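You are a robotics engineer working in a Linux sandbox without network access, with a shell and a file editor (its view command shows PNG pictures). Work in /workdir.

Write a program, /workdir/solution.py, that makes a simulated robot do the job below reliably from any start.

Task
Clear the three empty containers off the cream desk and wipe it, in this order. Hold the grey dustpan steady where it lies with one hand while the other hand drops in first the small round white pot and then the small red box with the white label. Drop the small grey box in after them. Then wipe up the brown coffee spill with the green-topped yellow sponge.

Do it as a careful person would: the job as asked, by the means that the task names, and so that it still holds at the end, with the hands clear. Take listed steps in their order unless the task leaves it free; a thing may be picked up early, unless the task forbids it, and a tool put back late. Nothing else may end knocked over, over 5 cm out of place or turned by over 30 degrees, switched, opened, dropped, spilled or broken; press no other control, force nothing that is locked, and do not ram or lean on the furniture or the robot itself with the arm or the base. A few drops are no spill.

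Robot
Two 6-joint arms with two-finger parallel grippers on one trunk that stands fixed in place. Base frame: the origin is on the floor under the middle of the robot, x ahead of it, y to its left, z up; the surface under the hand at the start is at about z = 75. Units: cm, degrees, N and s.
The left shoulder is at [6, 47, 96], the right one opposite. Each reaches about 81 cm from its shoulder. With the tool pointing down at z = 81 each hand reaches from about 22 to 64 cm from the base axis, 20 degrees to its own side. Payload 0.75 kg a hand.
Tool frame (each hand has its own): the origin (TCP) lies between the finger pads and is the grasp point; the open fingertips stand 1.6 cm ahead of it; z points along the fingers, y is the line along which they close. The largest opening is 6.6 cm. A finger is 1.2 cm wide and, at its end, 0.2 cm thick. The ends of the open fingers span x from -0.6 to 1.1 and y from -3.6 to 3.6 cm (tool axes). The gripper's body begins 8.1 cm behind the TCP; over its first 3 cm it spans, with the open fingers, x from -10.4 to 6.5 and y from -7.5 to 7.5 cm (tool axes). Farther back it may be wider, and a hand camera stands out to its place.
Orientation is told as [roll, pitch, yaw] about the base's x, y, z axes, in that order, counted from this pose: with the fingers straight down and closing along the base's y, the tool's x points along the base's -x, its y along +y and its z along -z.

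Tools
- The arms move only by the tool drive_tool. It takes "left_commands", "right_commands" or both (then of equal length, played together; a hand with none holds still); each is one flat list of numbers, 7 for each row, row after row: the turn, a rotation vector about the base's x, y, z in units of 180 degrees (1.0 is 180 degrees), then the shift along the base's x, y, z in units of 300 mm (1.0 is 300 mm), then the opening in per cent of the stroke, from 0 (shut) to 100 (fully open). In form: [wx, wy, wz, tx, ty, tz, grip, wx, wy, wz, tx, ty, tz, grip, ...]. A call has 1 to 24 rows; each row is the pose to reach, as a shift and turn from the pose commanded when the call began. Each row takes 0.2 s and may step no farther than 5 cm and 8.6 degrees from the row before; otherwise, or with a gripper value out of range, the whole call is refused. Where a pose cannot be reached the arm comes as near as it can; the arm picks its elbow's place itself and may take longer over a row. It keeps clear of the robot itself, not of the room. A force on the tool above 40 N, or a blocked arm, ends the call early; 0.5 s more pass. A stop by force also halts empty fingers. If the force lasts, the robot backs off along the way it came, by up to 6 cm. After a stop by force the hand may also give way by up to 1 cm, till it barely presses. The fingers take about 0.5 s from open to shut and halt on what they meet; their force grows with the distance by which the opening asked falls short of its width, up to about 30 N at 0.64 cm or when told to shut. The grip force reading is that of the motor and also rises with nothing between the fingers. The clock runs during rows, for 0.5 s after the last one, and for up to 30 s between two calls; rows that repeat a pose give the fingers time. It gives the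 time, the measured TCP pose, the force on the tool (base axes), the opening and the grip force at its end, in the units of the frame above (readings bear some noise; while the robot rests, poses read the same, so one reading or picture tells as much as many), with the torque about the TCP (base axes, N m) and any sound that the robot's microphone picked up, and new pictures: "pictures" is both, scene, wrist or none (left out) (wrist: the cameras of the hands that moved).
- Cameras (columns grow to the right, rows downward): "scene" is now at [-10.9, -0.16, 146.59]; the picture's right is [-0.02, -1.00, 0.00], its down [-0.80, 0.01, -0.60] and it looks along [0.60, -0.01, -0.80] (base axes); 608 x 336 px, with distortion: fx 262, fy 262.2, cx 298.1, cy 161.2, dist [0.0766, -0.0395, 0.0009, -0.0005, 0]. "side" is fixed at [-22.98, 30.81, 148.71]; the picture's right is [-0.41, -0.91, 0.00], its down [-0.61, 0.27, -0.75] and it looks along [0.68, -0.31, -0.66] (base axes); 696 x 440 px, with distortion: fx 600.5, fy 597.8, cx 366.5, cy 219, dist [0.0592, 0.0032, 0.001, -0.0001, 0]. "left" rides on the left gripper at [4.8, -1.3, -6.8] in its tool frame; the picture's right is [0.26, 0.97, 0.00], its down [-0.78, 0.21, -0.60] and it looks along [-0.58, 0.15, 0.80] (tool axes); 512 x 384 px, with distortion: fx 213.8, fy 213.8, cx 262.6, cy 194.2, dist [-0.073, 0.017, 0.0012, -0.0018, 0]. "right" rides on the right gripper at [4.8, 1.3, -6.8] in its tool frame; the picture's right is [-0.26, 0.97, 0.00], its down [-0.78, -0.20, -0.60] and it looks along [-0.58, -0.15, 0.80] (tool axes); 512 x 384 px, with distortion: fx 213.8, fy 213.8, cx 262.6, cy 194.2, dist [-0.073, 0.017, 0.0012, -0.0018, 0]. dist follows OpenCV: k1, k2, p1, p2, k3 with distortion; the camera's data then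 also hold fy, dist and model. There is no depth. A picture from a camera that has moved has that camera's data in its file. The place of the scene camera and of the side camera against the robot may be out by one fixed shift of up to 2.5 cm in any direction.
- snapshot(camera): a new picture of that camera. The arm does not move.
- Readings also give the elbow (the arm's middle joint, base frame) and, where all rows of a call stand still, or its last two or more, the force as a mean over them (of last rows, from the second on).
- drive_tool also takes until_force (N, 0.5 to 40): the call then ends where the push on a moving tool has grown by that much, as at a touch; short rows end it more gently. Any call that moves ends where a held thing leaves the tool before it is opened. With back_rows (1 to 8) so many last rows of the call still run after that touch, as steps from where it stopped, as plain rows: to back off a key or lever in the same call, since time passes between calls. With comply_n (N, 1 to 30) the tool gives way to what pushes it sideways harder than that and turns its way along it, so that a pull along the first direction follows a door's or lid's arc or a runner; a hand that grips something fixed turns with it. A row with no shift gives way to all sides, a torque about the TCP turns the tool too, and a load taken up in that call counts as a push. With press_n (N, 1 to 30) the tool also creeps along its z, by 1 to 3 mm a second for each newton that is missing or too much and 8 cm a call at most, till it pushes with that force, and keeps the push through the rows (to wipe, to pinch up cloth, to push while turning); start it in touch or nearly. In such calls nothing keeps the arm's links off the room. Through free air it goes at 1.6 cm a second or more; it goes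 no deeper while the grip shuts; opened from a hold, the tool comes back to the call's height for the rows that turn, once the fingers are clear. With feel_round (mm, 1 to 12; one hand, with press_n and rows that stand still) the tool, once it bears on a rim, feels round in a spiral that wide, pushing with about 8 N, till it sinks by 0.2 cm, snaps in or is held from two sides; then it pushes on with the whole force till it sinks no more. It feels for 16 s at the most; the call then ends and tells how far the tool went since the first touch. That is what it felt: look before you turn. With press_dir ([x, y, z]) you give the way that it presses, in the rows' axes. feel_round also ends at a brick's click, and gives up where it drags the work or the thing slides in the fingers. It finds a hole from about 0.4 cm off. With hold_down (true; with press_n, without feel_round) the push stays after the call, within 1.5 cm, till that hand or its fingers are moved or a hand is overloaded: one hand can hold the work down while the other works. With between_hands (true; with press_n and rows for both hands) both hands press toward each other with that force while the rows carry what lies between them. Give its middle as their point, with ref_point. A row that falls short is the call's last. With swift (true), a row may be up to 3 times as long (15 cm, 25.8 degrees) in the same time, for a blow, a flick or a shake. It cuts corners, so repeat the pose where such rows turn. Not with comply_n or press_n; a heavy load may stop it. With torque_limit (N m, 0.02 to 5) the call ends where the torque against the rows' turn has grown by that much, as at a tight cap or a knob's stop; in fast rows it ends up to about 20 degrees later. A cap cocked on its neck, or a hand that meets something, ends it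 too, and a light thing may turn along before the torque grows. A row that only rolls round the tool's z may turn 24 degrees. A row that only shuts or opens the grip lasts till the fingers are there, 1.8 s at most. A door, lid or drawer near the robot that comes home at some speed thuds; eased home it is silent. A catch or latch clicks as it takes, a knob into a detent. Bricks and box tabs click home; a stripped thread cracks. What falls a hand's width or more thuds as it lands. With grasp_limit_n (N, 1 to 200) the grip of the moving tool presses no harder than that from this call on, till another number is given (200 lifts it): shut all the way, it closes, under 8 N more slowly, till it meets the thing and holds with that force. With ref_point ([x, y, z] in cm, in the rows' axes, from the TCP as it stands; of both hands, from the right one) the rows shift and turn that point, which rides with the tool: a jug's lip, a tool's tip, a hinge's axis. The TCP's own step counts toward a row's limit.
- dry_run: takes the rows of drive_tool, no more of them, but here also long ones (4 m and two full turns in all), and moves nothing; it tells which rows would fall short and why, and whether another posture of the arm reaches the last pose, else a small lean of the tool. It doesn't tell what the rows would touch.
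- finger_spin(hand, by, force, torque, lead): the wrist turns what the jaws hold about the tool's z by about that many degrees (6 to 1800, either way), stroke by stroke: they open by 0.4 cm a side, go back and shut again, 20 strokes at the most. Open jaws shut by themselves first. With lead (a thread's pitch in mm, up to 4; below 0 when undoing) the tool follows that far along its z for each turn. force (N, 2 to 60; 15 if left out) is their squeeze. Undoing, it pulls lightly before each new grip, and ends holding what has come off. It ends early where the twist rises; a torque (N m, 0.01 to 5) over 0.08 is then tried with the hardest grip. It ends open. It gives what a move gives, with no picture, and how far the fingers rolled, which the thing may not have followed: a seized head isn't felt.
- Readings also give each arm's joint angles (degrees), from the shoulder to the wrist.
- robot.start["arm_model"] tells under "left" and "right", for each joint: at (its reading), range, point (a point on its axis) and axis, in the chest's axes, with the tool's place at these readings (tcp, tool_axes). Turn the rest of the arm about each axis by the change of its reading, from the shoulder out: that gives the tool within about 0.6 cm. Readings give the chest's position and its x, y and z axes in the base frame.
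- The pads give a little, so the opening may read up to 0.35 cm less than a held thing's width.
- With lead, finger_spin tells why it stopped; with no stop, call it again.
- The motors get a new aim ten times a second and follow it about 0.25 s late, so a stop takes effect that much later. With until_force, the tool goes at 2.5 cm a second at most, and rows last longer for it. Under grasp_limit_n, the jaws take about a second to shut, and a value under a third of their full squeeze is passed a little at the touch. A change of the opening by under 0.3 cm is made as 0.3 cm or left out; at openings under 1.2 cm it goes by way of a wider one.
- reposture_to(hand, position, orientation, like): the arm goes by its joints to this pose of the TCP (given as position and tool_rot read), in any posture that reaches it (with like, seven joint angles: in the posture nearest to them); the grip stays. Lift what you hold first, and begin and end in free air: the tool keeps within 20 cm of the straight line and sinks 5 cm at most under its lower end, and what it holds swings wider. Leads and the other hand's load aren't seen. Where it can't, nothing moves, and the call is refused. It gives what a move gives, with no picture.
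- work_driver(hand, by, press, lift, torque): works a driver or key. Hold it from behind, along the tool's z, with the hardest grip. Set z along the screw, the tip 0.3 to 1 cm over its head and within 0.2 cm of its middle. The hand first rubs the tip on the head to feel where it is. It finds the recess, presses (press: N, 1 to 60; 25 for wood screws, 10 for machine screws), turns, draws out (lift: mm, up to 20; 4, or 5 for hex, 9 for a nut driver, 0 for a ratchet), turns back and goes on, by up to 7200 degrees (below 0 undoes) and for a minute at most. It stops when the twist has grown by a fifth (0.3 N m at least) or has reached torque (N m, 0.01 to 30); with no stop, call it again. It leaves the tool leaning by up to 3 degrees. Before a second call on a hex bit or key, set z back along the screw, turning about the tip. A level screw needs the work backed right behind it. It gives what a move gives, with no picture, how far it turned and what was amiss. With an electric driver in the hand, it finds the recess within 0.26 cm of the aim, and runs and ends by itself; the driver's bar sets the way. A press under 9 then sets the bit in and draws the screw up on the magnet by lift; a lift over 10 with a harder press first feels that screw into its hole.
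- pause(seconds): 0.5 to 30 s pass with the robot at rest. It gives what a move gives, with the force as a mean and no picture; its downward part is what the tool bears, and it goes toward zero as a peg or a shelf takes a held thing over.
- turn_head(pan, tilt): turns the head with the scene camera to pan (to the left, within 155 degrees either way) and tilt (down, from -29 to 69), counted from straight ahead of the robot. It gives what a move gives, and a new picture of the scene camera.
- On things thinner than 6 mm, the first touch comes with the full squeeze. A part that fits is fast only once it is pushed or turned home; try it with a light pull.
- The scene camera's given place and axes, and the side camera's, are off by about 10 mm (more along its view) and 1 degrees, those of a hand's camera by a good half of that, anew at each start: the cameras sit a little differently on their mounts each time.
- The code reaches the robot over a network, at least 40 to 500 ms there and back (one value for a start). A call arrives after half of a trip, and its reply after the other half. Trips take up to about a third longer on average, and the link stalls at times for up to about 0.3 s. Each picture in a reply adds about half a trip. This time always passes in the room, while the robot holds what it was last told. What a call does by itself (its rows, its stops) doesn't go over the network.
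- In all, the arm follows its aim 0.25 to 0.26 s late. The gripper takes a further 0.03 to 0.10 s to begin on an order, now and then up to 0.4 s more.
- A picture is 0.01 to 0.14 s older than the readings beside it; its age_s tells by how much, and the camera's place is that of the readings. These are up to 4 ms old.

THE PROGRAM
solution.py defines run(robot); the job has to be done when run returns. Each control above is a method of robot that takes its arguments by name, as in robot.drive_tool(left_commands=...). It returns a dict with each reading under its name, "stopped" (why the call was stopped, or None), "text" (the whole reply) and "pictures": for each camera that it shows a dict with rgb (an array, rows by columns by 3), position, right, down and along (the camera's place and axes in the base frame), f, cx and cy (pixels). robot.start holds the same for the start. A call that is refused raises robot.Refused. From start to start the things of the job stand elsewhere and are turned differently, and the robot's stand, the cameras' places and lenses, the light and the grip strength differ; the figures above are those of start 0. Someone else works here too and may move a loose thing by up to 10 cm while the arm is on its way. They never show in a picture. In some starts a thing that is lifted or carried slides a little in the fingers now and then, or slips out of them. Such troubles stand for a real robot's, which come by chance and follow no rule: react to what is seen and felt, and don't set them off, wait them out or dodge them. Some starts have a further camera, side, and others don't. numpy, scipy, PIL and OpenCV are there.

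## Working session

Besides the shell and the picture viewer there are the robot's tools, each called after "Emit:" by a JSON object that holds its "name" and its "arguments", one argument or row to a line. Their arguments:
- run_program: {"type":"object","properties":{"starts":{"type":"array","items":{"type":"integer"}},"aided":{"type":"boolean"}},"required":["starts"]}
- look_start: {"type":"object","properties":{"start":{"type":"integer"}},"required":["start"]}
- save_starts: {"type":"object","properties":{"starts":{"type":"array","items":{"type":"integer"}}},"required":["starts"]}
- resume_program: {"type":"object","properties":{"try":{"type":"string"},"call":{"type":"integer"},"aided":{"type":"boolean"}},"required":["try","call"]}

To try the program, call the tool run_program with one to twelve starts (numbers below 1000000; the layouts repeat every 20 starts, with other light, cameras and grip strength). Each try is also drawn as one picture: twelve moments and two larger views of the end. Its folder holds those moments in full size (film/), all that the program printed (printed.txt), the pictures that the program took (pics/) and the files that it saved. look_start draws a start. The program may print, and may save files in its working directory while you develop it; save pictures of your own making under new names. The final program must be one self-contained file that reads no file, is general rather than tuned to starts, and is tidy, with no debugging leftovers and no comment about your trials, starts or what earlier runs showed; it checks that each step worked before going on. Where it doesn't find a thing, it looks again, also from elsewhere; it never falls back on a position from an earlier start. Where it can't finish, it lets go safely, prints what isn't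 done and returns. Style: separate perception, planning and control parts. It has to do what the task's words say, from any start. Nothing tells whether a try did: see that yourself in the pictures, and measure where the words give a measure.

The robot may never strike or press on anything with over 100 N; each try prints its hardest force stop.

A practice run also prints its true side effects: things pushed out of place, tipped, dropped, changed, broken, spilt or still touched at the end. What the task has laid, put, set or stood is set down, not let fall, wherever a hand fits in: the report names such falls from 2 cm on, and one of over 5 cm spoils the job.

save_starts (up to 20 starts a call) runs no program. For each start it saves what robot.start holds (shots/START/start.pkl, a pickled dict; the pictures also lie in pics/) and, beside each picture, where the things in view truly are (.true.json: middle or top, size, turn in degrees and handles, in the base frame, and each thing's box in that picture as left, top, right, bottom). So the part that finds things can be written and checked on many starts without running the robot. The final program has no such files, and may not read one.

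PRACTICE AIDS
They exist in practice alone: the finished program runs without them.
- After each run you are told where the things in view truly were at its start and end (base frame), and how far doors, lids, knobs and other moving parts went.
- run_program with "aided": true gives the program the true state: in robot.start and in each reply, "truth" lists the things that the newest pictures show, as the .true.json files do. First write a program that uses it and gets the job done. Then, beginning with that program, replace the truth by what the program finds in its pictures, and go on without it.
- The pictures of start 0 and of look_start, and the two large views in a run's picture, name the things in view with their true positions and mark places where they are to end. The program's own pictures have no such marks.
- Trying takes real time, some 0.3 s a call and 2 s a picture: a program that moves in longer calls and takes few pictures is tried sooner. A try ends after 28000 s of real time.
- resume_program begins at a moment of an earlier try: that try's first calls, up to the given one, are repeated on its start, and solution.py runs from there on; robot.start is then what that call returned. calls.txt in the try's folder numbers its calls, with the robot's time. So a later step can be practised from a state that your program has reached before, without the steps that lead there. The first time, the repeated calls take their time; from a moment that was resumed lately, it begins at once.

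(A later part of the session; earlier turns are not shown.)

Emit:
{"name": "run_program", "arguments": {
  "starts": [100,101,103,105,106,108,114,115,116,117],
  "aided": false
}}

```text
start 100: the program ran to its end; ended at 241 s after 149 calls; force stops 0; side effects: none; picture: runs/022_start100/film.png
truly, at the start (base frame, cm): dustpan middle [38.1, -11.5, 78.2], turned 22.0 degrees; tablet pot middle [52.7, 19.8, 77.5], turned 110.0 degrees; spare parts box middle [29.8, 15.0, 75.9], turned -107.0 degrees; washer box middle [59.7, 22.6, 76.0], turned -170.0 degrees; sponge middle [49.3, 28.0, 76.6]; alcohol spray bottle trigger middle [39.7, 40.5, 94.5], turned to -0.0 degrees (shut 0.0, open 20.0); degasser power switch middle [35.0, 54.9, 104.9], turned to -7.0 degrees (shut -7.0, open 7.0); short stack detector power switch middle [35.0, 54.0, 91.8], turned to -7.0 degrees (shut -7.0, open 7.0); short stack detector zero key middle [35.3, 58.0, 93.6], slid to -0.0 (shut 0.0, open 0.3); alcohol spray bottle middle [40.2, 43.5, 87.0], turned 80.0 degrees; short stack detector lamp key middle [35.3, 58.0, 91.4], slid to -0.0 (shut 0.0, open 0.3); spare leak tray middle [59.1, 63.0, 110.9], turned -129.0 degrees; short stack pump power switch middle [35.0, 54.0, 78.2], turned to -7.0 degrees (shut -7.0, open 7.0); short stack pump test key middle [35.3, 58.0, 80.0], slid to -0.0 (shut 0.0, open 0.3); short stack pump run key middle [35.3, 58.0, 77.8], slid to -0.0 (shut 0.0, open 0.3); short stack detector door middle [36.1, 73.3, 95.1], turned to 0.0 degrees (shut 0.0, open 115.0)
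truly, at the end (base frame, cm): dustpan middle [38.1, -11.8, 78.2], turned 22.0 degrees; tablet pot middle [42.3, -1.9, 77.9], turned 108.0 degrees; spare parts box middle [38.4, -7.9, 76.3], turned -85.0 degrees; washer box middle [44.9, -12.9, 76.4], turned 134.0 degrees; sponge middle [50.5, 27.5, 76.6]; alcohol spray bottle trigger middle [39.7, 40.5, 94.5], turned to -0.0 degrees (shut 0.0, open 20.0); short stack detector power switch middle [35.0, 54.0, 91.8], turned to -7.0 degrees (shut -7.0, open 7.0); computer power key middle [50.9, -39.5, 85.0], slid to -0.0 (shut 0.0, open 0.3); alcohol spray bottle middle [40.2, 43.5, 87.0], turned 80.0 degrees
truly, parts that move: alcohol spray bottle trigger turns from 0 (shut) to 20 (open) degrees: -0 at the start, -0 to -0 on the way, -0 at the end; degasser power switch turns from -7 (shut) to 7 (open) degrees: -7 at the start, -7 to -7 on the way, -7 at the end; short stack detector power switch turns from -7 (shut) to 7 (open) degrees: -7 at the start, -7 to -7 on the way, -7 at the end; short stack detector zero key slides from 0 (shut) to 3 (open) mm: -0 at the start, -0 to -0 on the way, -0 at the end; short stack detector lamp key slides from 0 (shut) to 3 (open) mm: -0 at the start, -0 to -0 on the way, -0 at the end; short stack pump power switch turns from -7 (shut) to 7 (open) degrees: -7 at the start, -7 to -7 on the way, -7 at the end; short stack pump test key slides from 0 (shut) to 3 (open) mm: -0 at the start, -0 to -0 on the way, -0 at the end; short stack pump run key slides from 0 (shut) to 3 (open) mm: -0 at the start, -0 to -0 on the way, -0 at the end
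Done.

start 101: the program ran to its end; ended at 256 s after 150 calls; force stops 0; side effects: none; picture: runs/022_start101/film.png
truly, at the start (base frame, cm): dustpan middle [33.8, -19.6, 78.2], turned 47.0 degrees; tablet pot middle [58.3, 11.1, 77.5], turned 70.0 degrees; spare parts box middle [33.2, 10.7, 75.9], turned -99.0 degrees; washer box middle [65.7, 13.7, 76.0], turned -36.0 degrees; sponge middle [55.0, 20.4, 76.6]; alcohol spray bottle trigger middle [44.7, 35.5, 94.5], turned to -0.0 degrees (shut 0.0, open 20.0); degasser power switch middle [40.0, 49.9, 104.9], turned to -7.0 degrees (shut -7.0, open 7.0); short stack detector power switch middle [40.0, 49.0, 91.8], turned to -7.0 degrees (shut -7.0, open 7.0); alcohol spray bottle middle [45.2, 38.5, 87.0], turned 80.0 degrees; short stack detector zero key middle [40.3, 53.0, 93.6], slid to -0.0 (shut 0.0, open 0.3); short stack detector lamp key middle [40.3, 53.0, 91.4], slid to -0.0 (shut 0.0, open 0.3); short stack pump power switch middle [40.0, 49.0, 78.2], turned to -7.0 degrees (shut -7.0, open 7.0); printer power switch middle [71.1, 4.5, 119.8], turned to 7.0 degrees (shut -7.0, open 7.0); short stack pump test key middle [40.3, 53.0, 80.0], slid to -0.0 (shut 0.0, open 0.3); short stack pump run key middle [40.3, 53.0, 77.8], slid to -0.0 (shut 0.0, open 0.3)
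truly, at the end (base frame, cm): dustpan middle [33.5, -19.7, 78.2], turned 47.0 degrees; tablet pot middle [29.3, -10.7, 77.9], turned 81.0 degrees; spare parts box middle [35.7, -8.9, 76.5], turned -95.0 degrees; washer box middle [38.3, -15.2, 76.4], turned -69.0 degrees; sponge middle [55.5, 19.8, 76.6]; alcohol spray bottle trigger middle [44.7, 35.5, 94.5], turned to -0.0 degrees (shut 0.0, open 20.0); short stack detector power switch middle [40.0, 49.0, 91.8], turned to -7.0 degrees (shut -7.0, open 7.0); alcohol spray bottle middle [45.2, 38.5, 87.0], turned 80.0 degrees
truly, parts that move: alcohol spray bottle trigger turns from 0 (shut) to 20 (open) degrees: -0 at the start, -0 to -0 on the way, -0 at the end; degasser power switch turns from -7 (shut) to 7 (open) degrees: -7 at the start, -7 to -7 on the way, -7 at the end; short stack detector power switch turns from -7 (shut) to 7 (open) degrees: -7 at the start, -7 to -7 on the way, -7 at the end; short stack detector zero key slides from 0 (shut) to 3 (open) mm: -0 at the start, -0 to -0 on the way, -0 at the end; short stack detector lamp key slides from 0 (shut) to 3 (open) mm: -0 at the start, -0 to -0 on the way, -0 at the end; short stack pump power switch turns from -7 (shut) to 7 (open) degrees: -7 at the start, -7 to -7 on the way, -7 at the end; printer power switch turns from -7 (shut) to 7 (open) degrees: 7 at the start, 7 to 7 on the way, 7 at the end; short stack pump test key slides from 0 (shut) to 3 (open) mm: -0 at the start, -0 to -0 on the way, -0 at the end
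Done.

start 103: the program ran to its end; ended at 234 s after 149 calls; force stops 0; side effects: none; picture: runs/022_start103/film.png
truly, at the start (base frame, cm): dustpan middle [37.2, -5.8, 78.2], turned 176.0 degrees; tablet pot middle [54.8, 12.4, 77.5], turned -176.0 degrees; spare parts box middle [28.1, 15.8, 75.9], turned -88.0 degrees; washer box middle [64.7, 20.6, 76.0], turned -169.0 degrees; sponge middle [54.0, 20.8, 76.6]; alcohol spray bottle trigger middle [39.7, 35.5, 94.5], turned to -0.0 degrees (shut 0.0, open 20.0); degasser power switch middle [35.0, 49.9, 104.9], turned to -7.0 degrees (shut -7.0, open 7.0); alcohol spray bottle middle [40.2, 38.5, 87.0], turned 80.0 degrees; short stack detector power switch middle [35.0, 49.0, 91.8], turned to -7.0 degrees (shut -7.0, open 7.0); short stack detector zero key middle [35.3, 53.0, 93.6], slid to -0.0 (shut 0.0, open 0.3); short stack detector lamp key middle [35.3, 53.0, 91.4], slid to -0.0 (shut 0.0, open 0.3); short stack pump power switch middle [35.0, 49.0, 78.2], turned to -7.0 degrees (shut -7.0, open 7.0); short stack pump test key middle [35.3, 53.0, 80.0], slid to -0.0 (shut 0.0, open 0.3); spare leak tray middle [59.1, 58.0, 110.9], turned -129.0 degrees; short stack pump run key middle [35.3, 53.0, 77.8], slid to -0.0 (shut 0.0, open 0.3); printer power switch middle [66.1, 4.5, 119.8], turned to 7.0 degrees (shut -7.0, open 7.0)
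truly, at the end (base frame, cm): dustpan middle [37.1, -5.8, 78.2], turned 176.0 degrees; tablet pot middle [32.8, 2.1, 77.9], turned -174.0 degrees; spare parts box middle [29.7, -5.3, 76.3], turned -98.0 degrees; washer box middle [30.8, -12.4, 76.4], turned 91.0 degrees; sponge middle [55.0, 20.6, 76.6]; degasser power switch middle [35.0, 49.9, 104.9], turned to -7.0 degrees (shut -7.0, open 7.0); alcohol spray bottle trigger middle [39.7, 35.5, 94.5], turned to -0.0 degrees (shut 0.0, open 20.0); short stack detector power switch middle [35.0, 49.0, 91.8], turned to -7.0 degrees (shut -7.0, open 7.0); short stack detector zero key middle [35.3, 53.0, 93.6], slid to -0.0 (shut 0.0, open 0.3); alcohol spray bottle middle [40.2, 38.5, 87.0], turned 80.0 degrees; computer power key middle [50.9, -44.5, 85.0], slid to -0.0 (shut 0.0, open 0.3); short stack pump power switch middle [35.0, 49.0, 78.2], turned to -7.0 degrees (shut -7.0, open 7.0); short stack pump test key middle [35.3, 53.0, 80.0], slid to -0.0 (shut 0.0, open 0.3); short stack detector door middle [36.0, 68.3, 95.1], turned to 0.0 degrees (shut 0.0, open 115.0)
truly, parts that move: alcohol spray bottle trigger turns from 0 (shut) to 20 (open) degrees: -0 at the start, -0 to -0 on the way, -0 at the end; degasser power switch turns from -7 (shut) to 7 (open) degrees: -7 at the start, -7 to -7 on the way, -7 at the end; short stack detector power switch turns from -7 (shut) to 7 (open) degrees: -7 at the start, -7 to -7 on the way, -7 at the end; short stack detector zero key slides from 0 (shut) to 3 (open) mm: -0 at the start, -0 to -0 on the way, -0 at the end; short stack detector lamp key slides from 0 (shut) to 3 (open) mm: -0 at the start, -0 to -0 on the way, -0 at the end; short stack pump power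 switch turns from -7 (shut) to 7 (open) degrees: -7 at the start, -7 to -7 on the way, -7 at the end; short stack pump test key slides from 0 (shut) to 3 (open) mm: -0 at the start, -0 to -0 on the way, -0 at the end; short stack pump run key slides from 0 (shut) to 3 (open) mm: -0 at the start, -0 to -0 on the way, -0 at the end
Done.

start 105: the program ran to its end; ended at 226 s after 152 calls; force stops 0; side effects: none; picture: runs/022_start105/film.png
truly, at the start (base frame, cm): dustpan middle [37.3, -16.6, 78.2], turned 169.0 degrees; tablet pot middle [41.1, 11.1, 77.5], turned -72.0 degrees; spare parts box middle [22.9, 8.1, 75.9], turned 103.0 degrees; washer box middle [52.4, 3.4, 76.0], turned -106.0 degrees; sponge middle [50.8, 12.9, 76.6]; alcohol spray bottle trigger middle [34.7, 30.5, 94.5], turned to -0.0 degrees (shut 0.0, open 20.0); degasser power switch middle [30.0, 44.9, 104.9], turned to -7.0 degrees (shut -7.0, open 7.0); alcohol spray bottle middle [35.2, 33.5, 87.0], turned 80.0 degrees; short stack detector power switch middle [30.0, 44.0, 91.8], turned to -7.0 degrees (shut -7.0, open 7.0); short stack detector zero key middle [30.3, 48.0, 93.6], slid to -0.0 (shut 0.0, open 0.3); short stack detector lamp key middle [30.3, 48.0, 91.4], slid to -0.0 (shut 0.0, open 0.3); printer power switch middle [61.1, -0.5, 119.8], turned to 7.0 degrees (shut -7.0, open 7.0); short stack pump power switch middle [30.0, 44.0, 78.2], turned to -7.0 degrees (shut -7.0, open 7.0); short stack pump test key middle [30.3, 48.0, 80.0], slid to -0.0 (shut 0.0, open 0.3); printer paper tray middle [70.3, 11.5, 117.4], slid to 0.0 (shut 0.0, open 17.0); short stack pump run key middle [30.3, 48.0, 77.8], slid to -0.0 (shut 0.0, open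 0.3)
truly, at the end (base frame, cm): dustpan middle [37.2, -16.5, 78.2], turned 168.0 degrees; tablet pot middle [32.6, -7.4, 77.9], turned -143.0 degrees; spare parts box middle [31.2, -14.8, 76.3], turned 113.0 degrees; washer box middle [29.0, -22.7, 76.4], turned -96.0 degrees; sponge middle [51.3, 12.1, 76.6]; alcohol spray bottle trigger middle [34.7, 30.5, 94.5], turned to -0.0 degrees (shut 0.0, open 20.0); short stack detector power switch middle [30.0, 44.0, 91.8], turned to -7.0 degrees (shut -7.0, open 7.0); alcohol spray bottle middle [35.2, 33.5, 87.0], turned 80.0 degrees; short stack detector door middle [31.0, 63.3, 95.1], turned to 0.0 degrees (shut 0.0, open 115.0); computer power key middle [45.9, -49.5, 85.0], slid to -0.0 (shut 0.0, open 0.3); spare leak tray middle [54.1, 53.0, 110.9], turned -129.0 degrees
truly, parts that move: alcohol spray bottle trigger turns from 0 (shut) to 20 (open) degrees: -0 at the start, -0 to -0 on the way, -0 at the end; degasser power switch turns from -7 (shut) to 7 (open) degrees: -7 at the start, -7 to -7 on the way, -7 at the end; short stack detector power switch turns from -7 (shut) to 7 (open) degrees: -7 at the start, -7 to -7 on the way, -7 at the end; short stack detector zero key slides from 0 (shut) to 3 (open) mm: -0 at the start, -0 to -0 on the way, -0 at the end; short stack detector lamp key slides from 0 (shut) to 3 (open) mm: -0 at the start, -0 to -0 on the way, -0 at the end; printer power switch turns from -7 (shut) to 7 (open) degrees: 7 at the start, 7 to 7 on the way, 7 at the end; short stack pump power switch turns from -7 (shut) to 7 (open) degrees: -7 at the start, -7 to -7 on the way, -7 at the end; short stack pump test key slides from 0 (shut) to 3 (open) mm: -0 at the start, -0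 to -0 on the way, -0 at the end
Done.

start 106: the program ran to its end; ended at 232 s after 154 calls; force stops 0; side effects: none; picture: runs/022_start106/film.png
truly, at the start (base frame, cm): dustpan middle [39.7, -15.9, 78.2], turned -12.0 degrees; tablet pot middle [42.5, 8.6, 77.5], turned -20.0 degrees; spare parts box middle [33.7, 5.5, 75.9], turned 23.0 degrees; washer box middle [61.7, 4.3, 76.0], turned -164.0 degrees; sponge middle [50.6, 20.5, 76.6]; alcohol spray bottle trigger middle [39.7, 30.5, 94.5], turned to -0.0 degrees (shut 0.0, open 20.0); degasser power switch middle [35.0, 44.9, 104.9], turned to -7.0 degrees (shut -7.0, open 7.0); alcohol spray bottle middle [40.2, 33.5, 87.0], turned 80.0 degrees; short stack detector power switch middle [35.0, 44.0, 91.8], turned to -7.0 degrees (shut -7.0, open 7.0); short stack detector zero key middle [35.3, 48.0, 93.6], slid to -0.0 (shut 0.0, open 0.3); printer power switch middle [66.1, -0.5, 119.8], turned to 7.0 degrees (shut -7.0, open 7.0); short stack detector lamp key middle [35.3, 48.0, 91.4], slid to -0.0 (shut 0.0, open 0.3)
truly, at the end (base frame, cm): dustpan middle [39.8, -15.6, 78.2], turned -12.0 degrees; tablet pot middle [44.7, -8.1, 77.9], turned -15.0 degrees; spare parts box middle [48.1, -12.6, 76.3], turned 121.0 degrees; washer box middle [43.4, -14.7, 76.4], turned 141.0 degrees; sponge middle [51.6, 20.4, 76.6]; degasser power switch middle [35.0, 44.9, 104.9], turned to -7.0 degrees (shut -7.0, open 7.0); alcohol spray bottle trigger middle [39.7, 30.5, 94.5], turned to -0.0 degrees (shut 0.0, open 20.0); short stack detector power switch middle [35.0, 44.0, 91.8], turned to -7.0 degrees (shut -7.0, open 7.0); alcohol spray bottle middle [40.2, 33.5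, 87.0], turned 80.0 degrees; short stack detector door middle [36.0, 63.3, 95.1], turned to 0.0 degrees (shut 0.0, open 115.0); computer power key middle [50.9, -49.5, 85.0], slid to -0.0 (shut 0.0, open 0.3)
truly, parts that move: alcohol spray bottle trigger turns from 0 (shut) to 20 (open) degrees: -0 at the start, -0 to -0 on the way, -0 at the end; degasser power switch turns from -7 (shut) to 7 (open) degrees: -7 at the start, -7 to -7 on the way, -7 at the end; short stack detector power switch turns from -7 (shut) to 7 (open) degrees: -7 at the start, -7 to -7 on the way, -7 at the end; short stack detector zero key slides from 0 (shut) to 3 (open) mm: -0 at the start, -0 to -0 on the way, -0 at the end; printer power switch turns from -7 (shut) to 7 (open) degrees: 7 at the start, 7 to 7 on the way, 7 at the end; short stack detector lamp key slides from 0 (shut) to 3 (open) mm: -0 at the start, -0 to -0 on the way, -0 at the end; short stack detector door turns from 0 (shut) to 115 (open) degrees: 0 at the start, 0 to 0 on the way, 0 at the end; short stack pump test key slides from 0 (shut) to 3 (open) mm: -0 at the start, -0 to -0 on the way, -0 at the end
Done.

start 108: the program ran to its end; ended at 264 s after 170 calls; force stops 0; side effects: none; picture: runs/022_start108/film.png
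truly, at the start (base frame, cm): dustpan middle [38.4, -21.5, 78.2], turned -86.0 degrees; tablet pot middle [45.5, 3.7, 77.5], turned -131.0 degrees; spare parts box middle [27.2, 2.3, 75.9], turned -138.0 degrees; washer box middle [59.9, -4.1, 76.0], turned 87.0 degrees; sponge middle [47.4, 14.1, 76.6]; alcohol spray bottle trigger middle [34.7, 25.5, 94.5], turned to -0.0 degrees (shut 0.0, open 20.0); alcohol spray bottle middle [35.2, 28.5, 87.0], turned 80.0 degrees; short stack detector power switch middle [30.0, 39.0, 91.8], turned to -7.0 degrees (shut -7.0, open 7.0); degasser power switch middle [30.0, 39.9, 104.9], turned to -7.0 degrees (shut -7.0, open 7.0); short stack detector zero key middle [30.3, 43.0, 93.6], slid to -0.0 (shut 0.0, open 0.3); short stack detector lamp key middle [30.3, 43.0, 91.4], slid to -0.0 (shut 0.0, open 0.3); short stack pump power switch middle [30.0, 39.0, 78.2], turned to -7.0 degrees (shut -7.0, open 7.0); printer power switch middle [61.1, -5.5, 119.8], turned to 7.0 degrees (shut -7.0, open 7.0); short stack pump test key middle [30.3, 43.0, 80.0], slid to -0.0 (shut 0.0, open 0.3); short stack pump run key middle [30.3, 43.0, 77.8], slid to -0.0 (shut 0.0, open 0.3); spare parts box middle [70.0, -14.5, 118.5], turned -90.0 degrees
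truly, at the end (base frame, cm): dustpan middle [38.5, -21.5, 78.2], turned -87.0 degrees; tablet pot middle [46.5, -26.7, 77.9], turned 169.0 degrees; spare parts box middle [39.1, -28.4, 76.3], turned -150.0 degrees; washer box middle [36.5, -23.8, 76.4], turned -180.0 degrees; sponge middle [47.5, 13.4, 76.6]; degasser power switch middle [30.0, 39.9, 104.9], turned to -7.0 degrees (shut -7.0, open 7.0); alcohol spray bottle trigger middle [34.7, 25.5, 94.5], turned to -0.0 degrees (shut 0.0, open 20.0); short stack detector power switch middle [30.0, 39.0, 91.8], turned to -7.0 degrees (shut -7.0, open 7.0); short stack detector zero key middle [30.3, 43.0, 93.6], slid to -0.0 (shut 0.0, open 0.3); short stack detector lamp key middle [30.3, 43.0, 91.4], slid to -0.0 (shut 0.0, open 0.3); short stack detector door middle [31.1, 58.3, 95.1], turned to 0.0 degrees (shut 0.0, open 115.0); alcohol spray bottle middle [35.2, 28.5, 87.0], turned 80.0 degrees; short stack pump test key middle [30.3, 43.0, 80.0], slid to -0.0 (shut 0.0, open 0.3); short stack pump power switch middle [30.0, 39.0, 78.2], turned to -7.0 degrees (shut -7.0, open 7.0); spare leak tray middle [54.1, 48.0, 110.9], turned -129.0 degrees; short stack pump run key middle [30.3, 43.0, 77.8], slid to -0.0 (shut 0.0, open 0.3)
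truly, parts that move: alcohol spray bottle trigger turns from 0 (shut) to 20 (open) degrees: -0 at the start, -0 to -0 on the way, -0 at the end; short stack detector power switch turns from -7 (shut) to 7 (open) degrees: -7 at the start, -7 to -7 on the way, -7 at the end; degasser power switch turns from -7 (shut) to 7 (open) degrees: -7 at the start, -7 to -7 on the way, -7 at the end; short stack detector zero key slides from 0 (shut) to 3 (open) mm: -0 at the start, -0 to -0 on the way, -0 at the end; short stack detector lamp key slides from 0 (shut) to 3 (open) mm: -0 at the start, -0 to -0 on the way, -0 at the end; short stack pump power switch turns from -7 (shut) to 7 (open) degrees: -7 at the start, -7 to -7 on the way, -7 at the end; printer power switch turns from -7 (shut) to 7 (open) degrees: 7 at the start, 7 to 7 on the way, 7 at the end; short stack pump test key slides from 0 (shut) to 3 (open) mm: -0 at the start, -0 to -0 on the way, -0 at the end
Done.

start 114: the program ran to its end; ended at 209 s after 154 calls; force stops 1, the hardest at 40 N; side effects: none; picture: runs/022_start114/film.png
truly, at the start (base frame, cm): dustpan middle [37.0, -21.0, 78.2], turned 9.0 degrees; tablet pot middle [48.2, 5.8, 77.5], turned -146.0 degrees; spare parts box middle [36.8, 0.2, 75.9], turned -84.0 degrees; washer box middle [63.3, 17.7, 76.0], turned 50.0 degrees; sponge middle [49.6, 16.5, 76.6]; alcohol spray bottle trigger middle [39.7, 30.5, 94.5], turned to -0.0 degrees (shut 0.0, open 20.0); degasser power switch middle [35.0, 44.9, 104.9], turned to -7.0 degrees (shut -7.0, open 7.0); alcohol spray bottle middle [40.2, 33.5, 87.0], turned 80.0 degrees; short stack detector power switch middle [35.0, 44.0, 91.8], turned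 to -7.0 degrees (shut -7.0, open 7.0); short stack detector zero key middle [35.3, 48.0, 93.6], slid to -0.0 (shut 0.0, open 0.3); short stack detector lamp key middle [35.3, 48.0, 91.4], slid to -0.0 (shut 0.0, open 0.3); short stack pump power switch middle [35.0, 44.0, 78.2], turned to -7.0 degrees (shut -7.0, open 7.0); printer power switch middle [66.1, -0.5, 119.8], turned to 7.0 degrees (shut -7.0, open 7.0); short stack pump test key middle [35.3, 48.0, 80.0], slid to -0.0 (shut 0.0, open 0.3); desk drawer middle [45.3, -4.5, 61.0], slid to 0.0 (shut 0.0, open 30.0); short stack pump run key middle [35.3, 48.0, 77.8], slid to -0.0 (shut 0.0, open 0.3)
truly, at the end (base frame, cm): dustpan middle [36.9, -21.0, 78.2], turned 10.0 degrees; tablet pot middle [42.9, -10.8, 77.9], turned -137.0 degrees; spare parts box middle [37.3, -14.8, 76.3], turned -74.0 degrees; washer box middle [44.4, -15.3, 76.4], turned 20.0 degrees; sponge middle [50.3, 16.0, 76.6]; degasser power switch middle [35.0, 44.9, 104.9], turned to -7.0 degrees (shut -7.0, open 7.0); alcohol spray bottle trigger middle [39.7, 30.5, 94.5], turned to -0.0 degrees (shut 0.0, open 20.0); short stack detector power switch middle [35.0, 44.0, 91.8], turned to -7.0 degrees (shut -7.0, open 7.0); short stack detector lamp key middle [35.3, 48.0, 91.4], slid to -0.0 (shut 0.0, open 0.3); alcohol spray bottle middle [40.2, 33.5, 87.0], turned 80.0 degrees; computer power key middle [50.9, -49.5, 85.0], slid to -0.0 (shut 0.0, open 0.3); short stack detector door middle [36.1, 63.3, 95.1], turned to 0.0 degrees (shut 0.0, open 115.0); short stack pump test key middle [35.3, 48.0, 80.0], slid to -0.0 (shut 0.0, open 0.3); short stack pump power switch middle [35.0, 44.0, 78.2], turned to -7.0 degrees (shut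 -7.0, open 7.0); short stack pump run key middle [35.3, 48.0, 77.8], slid to -0.0 (shut 0.0, open 0.3)
truly, parts that move: alcohol spray bottle trigger turns from 0 (shut) to 20 (open) degrees: -0 at the start, -0 to -0 on the way, -0 at the end; degasser power switch turns from -7 (shut) to 7 (open) degrees: -7 at the start, -7 to -7 on the way, -7 at the end; short stack detector power switch turns from -7 (shut) to 7 (open) degrees: -7 at the start, -7 to -7 on the way, -7 at the end; short stack detector zero key slides from 0 (shut) to 3 (open) mm: -0 at the start, -0 to -0 on the way, -0 at the end; short stack detector lamp key slides from 0 (shut) to 3 (open) mm: -0 at the start, -0 to -0 on the way, -0 at the end; short stack pump power switch turns from -7 (shut) to 7 (open) degrees: -7 at the start, -7 to -7 on the way, -7 at the end; printer power switch turns from -7 (shut) to 7 (open) degrees: 7 at the start, 7 to 7 on the way, 7 at the end; short stack pump test key slides from 0 (shut) to 3 (open) mm: -0 at the start, -0 to -0 on the way, -0 at the end
Done.

start 115: the program ran to its end; ended at 275 s after 150 calls; force stops 0; side effects: none; picture: runs/022_start115/film.png
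truly, at the start (base frame, cm): dustpan middle [43.6, -11.8, 78.2], turned 157.0 degrees; tablet pot middle [56.4, 13.4, 77.5], turned -120.0 degrees; spare parts box middle [33.2, 13.9, 75.9], turned -11.0 degrees; washer box middle [67.4, 19.1, 76.0], turned 149.0 degrees; sponge middle [59.0, 23.8, 76.6]; alcohol spray bottle trigger middle [44.7, 35.5, 94.5], turned to -0.0 degrees (shut 0.0, open 20.0); degasser power switch middle [40.0, 49.9, 104.9], turned to -7.0 degrees (shut -7.0, open 7.0); short stack detector power switch middle [40.0, 49.0, 91.8], turned to -7.0 degrees (shut -7.0, open 7.0); alcohol spray bottle middle [45.2, 38.5, 87.0], turned 80.0 degrees; short stack detector zero key middle [40.3, 53.0, 93.6], slid to -0.0 (shut 0.0, open 0.3); short stack detector lamp key middle [40.3, 53.0, 91.4], slid to -0.0 (shut 0.0, open 0.3); short stack pump power switch middle [40.0, 49.0, 78.2], turned to -7.0 degrees (shut -7.0, open 7.0); short stack pump test key middle [40.3, 53.0, 80.0], slid to -0.0 (shut 0.0, open 0.3); short stack pump run key middle [40.3, 53.0, 77.8], slid to -0.0 (shut 0.0, open 0.3); spare leak tray middle [64.1, 58.0, 110.9], turned -129.0 degrees; short stack detector door middle [41.0, 68.3, 95.1], turned to 0.0 degrees (shut 0.0, open 115.0)
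truly, at the end (base frame, cm): dustpan middle [43.6, -11.6, 78.2], turned 157.0 degrees; tablet pot middle [36.0, -8.2, 77.9], turned -121.0 degrees; spare parts box middle [40.1, -3.1, 76.3], turned -86.0 degrees; washer box middle [37.0, -12.6, 76.4], turned 113.0 degrees; sponge middle [59.6, 24.3, 76.6]; alcohol spray bottle trigger middle [44.7, 35.5, 94.5], turned to -0.0 degrees (shut 0.0, open 20.0); short stack detector power switch middle [40.0, 49.0, 91.8], turned to -7.0 degrees (shut -7.0, open 7.0); alcohol spray bottle middle [45.2, 38.5, 87.0], turned 80.0 degrees
truly, parts that move: alcohol spray bottle trigger turns from 0 (shut) to 20 (open) degrees: -0 at the start, -0 to -0 on the way, -0 at the end; degasser power switch turns from -7 (shut) to 7 (open) degrees: -7 at the start, -7 to -7 on the way, -7 at the end; short stack detector power switch turns from -7 (shut) to 7 (open) degrees: -7 at the start, -7 to -7 on the way, -7 at the end; short stack detector zero key slides from 0 (shut) to 3 (open) mm: -0 at the start, -0 to -0 on the way, -0 at the end; short stack detector lamp key slides from 0 (shut) to 3 (open) mm: -0 at the start, -0 to -0 on the way, -0 at the end; short stack pump power switch turns from -7 (shut) to 7 (open) degrees: -7 at the start, -7 to -7 on the way, -7 at the end; short stack pump test key slides from 0 (shut) to 3 (open) mm: -0 at the start, -0 to -0 on the way, -0 at the end; short stack pump run key slides from 0 (shut) to 3 (open) mm: -0 at the start, -0 to -0 on the way, -0 at the end
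Done.

start 116: the program ran to its end; ended at 225 s after 150 calls; force stops 0; side effects: none; picture: runs/022_start116/film.png
truly, at the start (base frame, cm): dustpan middle [41.5, -11.6, 78.2], turned 7.0 degrees; tablet pot middle [50.0, 12.9, 77.5], turned -137.0 degrees; spare parts box middle [32.0, 16.3, 75.9], turned 115.0 degrees; washer box middle [65.0, 14.9, 76.0], turned 152.0 degrees; sponge middle [51.7, 28.4, 76.6]; alcohol spray bottle trigger middle [39.7, 40.5, 94.5], turned to -0.0 degrees (shut 0.0, open 20.0); degasser power switch middle [35.0, 54.9, 104.9], turned to -7.0 degrees (shut -7.0, open 7.0); alcohol spray bottle middle [40.2, 43.5, 87.0], turned 80.0 degrees; printer power switch middle [66.1, 9.5, 119.8], turned to 7.0 degrees (shut -7.0, open 7.0); short stack detector power switch middle [35.0, 54.0, 91.8], turned to -7.0 degrees (shut -7.0, open 7.0); computer power key middle [50.9, -39.5, 85.0], slid to -0.0 (shut 0.0, open 0.3); desk drawer middle [45.3, 5.5, 61.0], slid to 0.0 (shut 0.0, open 30.0); short stack detector zero key middle [35.3, 58.0, 93.6], slid to -0.0 (shut 0.0, open 0.3); short stack detector lamp key middle [35.3, 58.0, 91.4], slid to -0.0 (shut 0.0, open 0.3); computer mouse middle [71.0, -18.5, 76.9], turned -80.0 degrees
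truly, at the end (base frame, cm): dustpan middle [41.2, -11.5, 78.2], turned 8.0 degrees; tablet pot middle [47.7, -2.1, 77.9], turned 160.0 degrees; spare parts box middle [41.6, -5.4, 76.2], turned 151.0 degrees; washer box middle [46.1, -11.0, 76.4], turned 109.0 degrees; sponge middle [52.8, 28.5, 76.6]; alcohol spray bottle trigger middle [39.7, 40.5, 94.5], turned to -0.0 degrees (shut 0.0, open 20.0); computer power key middle [50.9, -39.5, 85.0], slid to -0.0 (shut 0.0, open 0.3); alcohol spray bottle middle [40.2, 43.5, 87.0], turned 80.0 degrees
truly, parts that move: alcohol spray bottle trigger turns from 0 (shut) to 20 (open) degrees: -0 at the start, -0 to -0 on the way, -0 at the end; degasser power switch turns from -7 (shut) to 7 (open) degrees: -7 at the start, -7 to -7 on the way, -7 at the end; printer power switch turns from -7 (shut) to 7 (open) degrees: 7 at the start, 7 to 7 on the way, 7 at the end; short stack detector power switch turns from -7 (shut) to 7 (open) degrees: -7 at the start, -7 to -7 on the way, -7 at the end; computer power key slides from 0 (shut) to 3 (open) mm: -0 at the start, -0 to -0 on the way, -0 at the end; desk drawer slides from 0 (shut) to 300 (open) mm: 0 at the start, 0 to 0 on the way, 0 at the end; short stack detector zero key slides from 0 (shut) to 3 (open) mm: -0 at the start, -0 to -0 on the way, -0 at the end; short stack detector lamp key slides from 0 (shut) to 3 (open) mm: -0 at the start, -0 to -0 on the way, -0 at the end
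Done.

start 117: the program ran to its end; ended at 220 s after 150 calls; force stops 0; side effects: none; picture: runs/022_start117/film.png
truly, at the start (base frame, cm): dustpan middle [41.5, -17.0, 78.2], turned -155.0 degrees; tablet pot middle [45.6, 7.7, 77.5], turned -80.0 degrees; spare parts box middle [31.1, 7.1, 75.9], turned -56.0 degrees; washer box middle [62.5, 7.0, 76.0], turned -17.0 degrees; sponge middle [49.1, 19.7, 76.6]; alcohol spray bottle trigger middle [39.7, 30.5, 94.5], turned to -0.0 degrees (shut 0.0, open 20.0); alcohol spray bottle middle [40.2, 33.5, 87.0], turned 80.0 degrees; short stack detector power switch middle [35.0, 44.0, 91.8], turned to -7.0 degrees (shut -7.0, open 7.0); degasser power switch middle [35.0, 44.9, 104.9], turned to -7.0 degrees (shut -7.0, open 7.0); short stack detector zero key middle [35.3, 48.0, 93.6], slid to -0.0 (shut 0.0, open 0.3); short stack detector lamp key middle [35.3, 48.0, 91.4], slid to -0.0 (shut 0.0, open 0.3); short stack pump power switch middle [35.0, 44.0, 78.2], turned to -7.0 degrees (shut -7.0, open 7.0); short stack pump test key middle [35.3, 48.0, 80.0], slid to -0.0 (shut 0.0, open 0.3); printer power switch middle [66.1, -0.5, 119.8], turned to 7.0 degrees (shut -7.0, open 7.0); short stack pump run key middle [35.3, 48.0, 77.8], slid to -0.0 (shut 0.0, open 0.3); desk drawer middle [45.3, -4.5, 61.0], slid to 0.0 (shut 0.0, open 30.0)
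truly, at the end (base frame, cm): dustpan middle [41.4, -16.9, 78.2], turned -155.0 degrees; tablet pot middle [30.6, -11.7, 77.9], turned -141.0 degrees; spare parts box middle [37.2, -13.5, 76.3], turned -41.0 degrees; washer box middle [32.7, -19.7, 76.4], turned -53.0 degrees; sponge middle [49.7, 20.4, 76.6]; degasser power switch middle [35.0, 44.9, 104.9], turned to -7.0 degrees (shut -7.0, open 7.0); alcohol spray bottle trigger middle [39.7, 30.5, 94.5], turned to -0.0 degrees (shut 0.0, open 20.0); short stack detector power switch middle [35.0, 44.0, 91.8], turned to -7.0 degrees (shut -7.0, open 7.0); alcohol spray bottle middle [40.2, 33.5, 87.0], turned 80.0 degrees; short stack detector door middle [36.0, 63.3, 95.1], turned to 0.0 degrees (shut 0.0, open 115.0); short stack pump power switch middle [35.0, 44.0, 78.2], turned to -7.0 degrees (shut -7.0, open 7.0)
truly, parts that move: alcohol spray bottle trigger turns from 0 (shut) to 20 (open) degrees: -0 at the start, -0 to -0 on the way, -0 at the end; short stack detector power switch turns from -7 (shut) to 7 (open) degrees: -7 at the start, -7 to -7 on the way, -7 at the end; degasser power switch turns from -7 (shut) to 7 (open) degrees: -7 at the start, -7 to -7 on the way, -7 at the end; short stack detector zero key slides from 0 (shut) to 3 (open) mm: -0 at the start, -0 to -0 on the way, -0 at the end; short stack detector lamp key slides from 0 (shut) to 3 (open) mm: -0 at the start, -0 to -0 on the way, -0 at the end; short stack pump power switch turns from -7 (shut) to 7 (open) degrees: -7 at the start, -7 to -7 on the way, -7 at the end; short stack pump test key slides from 0 (shut) to 3 (open) mm: -0 at the start, -0 to -0 on the way, -0 at the end; printer power switch turns from -7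 (shut) to 7 (open) degrees: 7 at the start, 7 to 7 on the way, 7 at the end
Done.
```

```bash
cd /workdir; md5sum solution.py; ls runs | tail -15; ls runs/022_start101; ls runs/022_start101/film runs/022_start101/pics | head -60; cat dev/ends.py
```

```text
f757886af48952f9911addc933b04c63  solution.py
021_start67
021_start69
021_start70
021_start71
021_start73
022_start100
022_start101
022_start103
022_start105
022_start106
022_start108
022_start114
022_start115
022_start116
022_start117
calls.txt
film
film.png
pics
printed.txt
solution.py
runs/022_start101/film:
00_0s.png
01_25s.png
02_42s.png
03_64s.png
04_79s.png
05_104s.png
06_122s.png
07_153s.png
08_179s.png
09_205s.png
10_241s.png
11_256s.png

runs/022_start101/pics:
000_left.json
000_left.png
000_right.json
000_right.png
000_scene.json
000_scene.png
000_side.json
000_side.png
006_scene.json
006_scene.png
008_left.json
008_left.png
011_left.json
011_left.png
013_left.json
013_left.png
016_left.json
016_left.png
020_right.json
020_right.png
023_right.json
023_right.png
025_right.json
025_right.png
028_right.json
028_right.png
031_scene.json
031_scene.png
032_scene.json
032_scene.png
035_right.json
035_right.png
036_scene.json
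036_scene.png
041_right.json
041_right.png
042_scene.json
042_scene.png
052_left.json
052_left.png
057_left.json
057_left.png
077_left.json
077_left.png
078_scene.json
"""python dev/ends.py RUNNO: first and last head pictures of the desk"""
import sys; sys.path.insert(0,'/workdir/dev')
from rp import *
import json
ims=[]
for no in sys.argv[1:]:
  for d in sorted(glob.glob(f'/workdir/runs/{int(no):03d}_*'),key=lambda d:int(d.split('start')[-1])):
    fs=sorted(glob.glob(d+'/pics/*scene.png')); row=[]
    for f in (fs[1] if len(fs)>1 else fs[0],fs[-1]):
        im=cv2.resize(cv2.imread(f)[115:215,195:385],None,fx=2,fy=2,interpolation=cv2.INTER_CUBIC); row.append(im)
    cv2.putText(row[0],os.path.basename(d),(2,14),0,.5,(0,255,255),1); ims.append(np.hstack(row))
sheet(ims,2,'/workdir/view/a.png')
```

```bash
cd /workdir; grep -n -i -B3 -A3 "stop\|force" runs/022_start114/calls.txt | cut -c1-260 | grep -v "^--" | head -60; cat runs/022_start114/printed.txt
```

```text
Done.
```

```bash
cd /workdir; python dev/ends.py 22; ls -la view/a.png; head -5 runs/022_start114/calls.txt | cut -c1-300; wc -l runs/022_start114/calls.txt
```

```text
-rw-r--r-- 1 agent agent 1940415 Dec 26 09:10 view/a.png
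1 1.4 s drive_tool
2 3.4 s drive_tool
3 6.4 s drive_tool
4 9.4 s drive_tool
5 10.6 s turn_head
154 runs/022_start114/calls.txt
```

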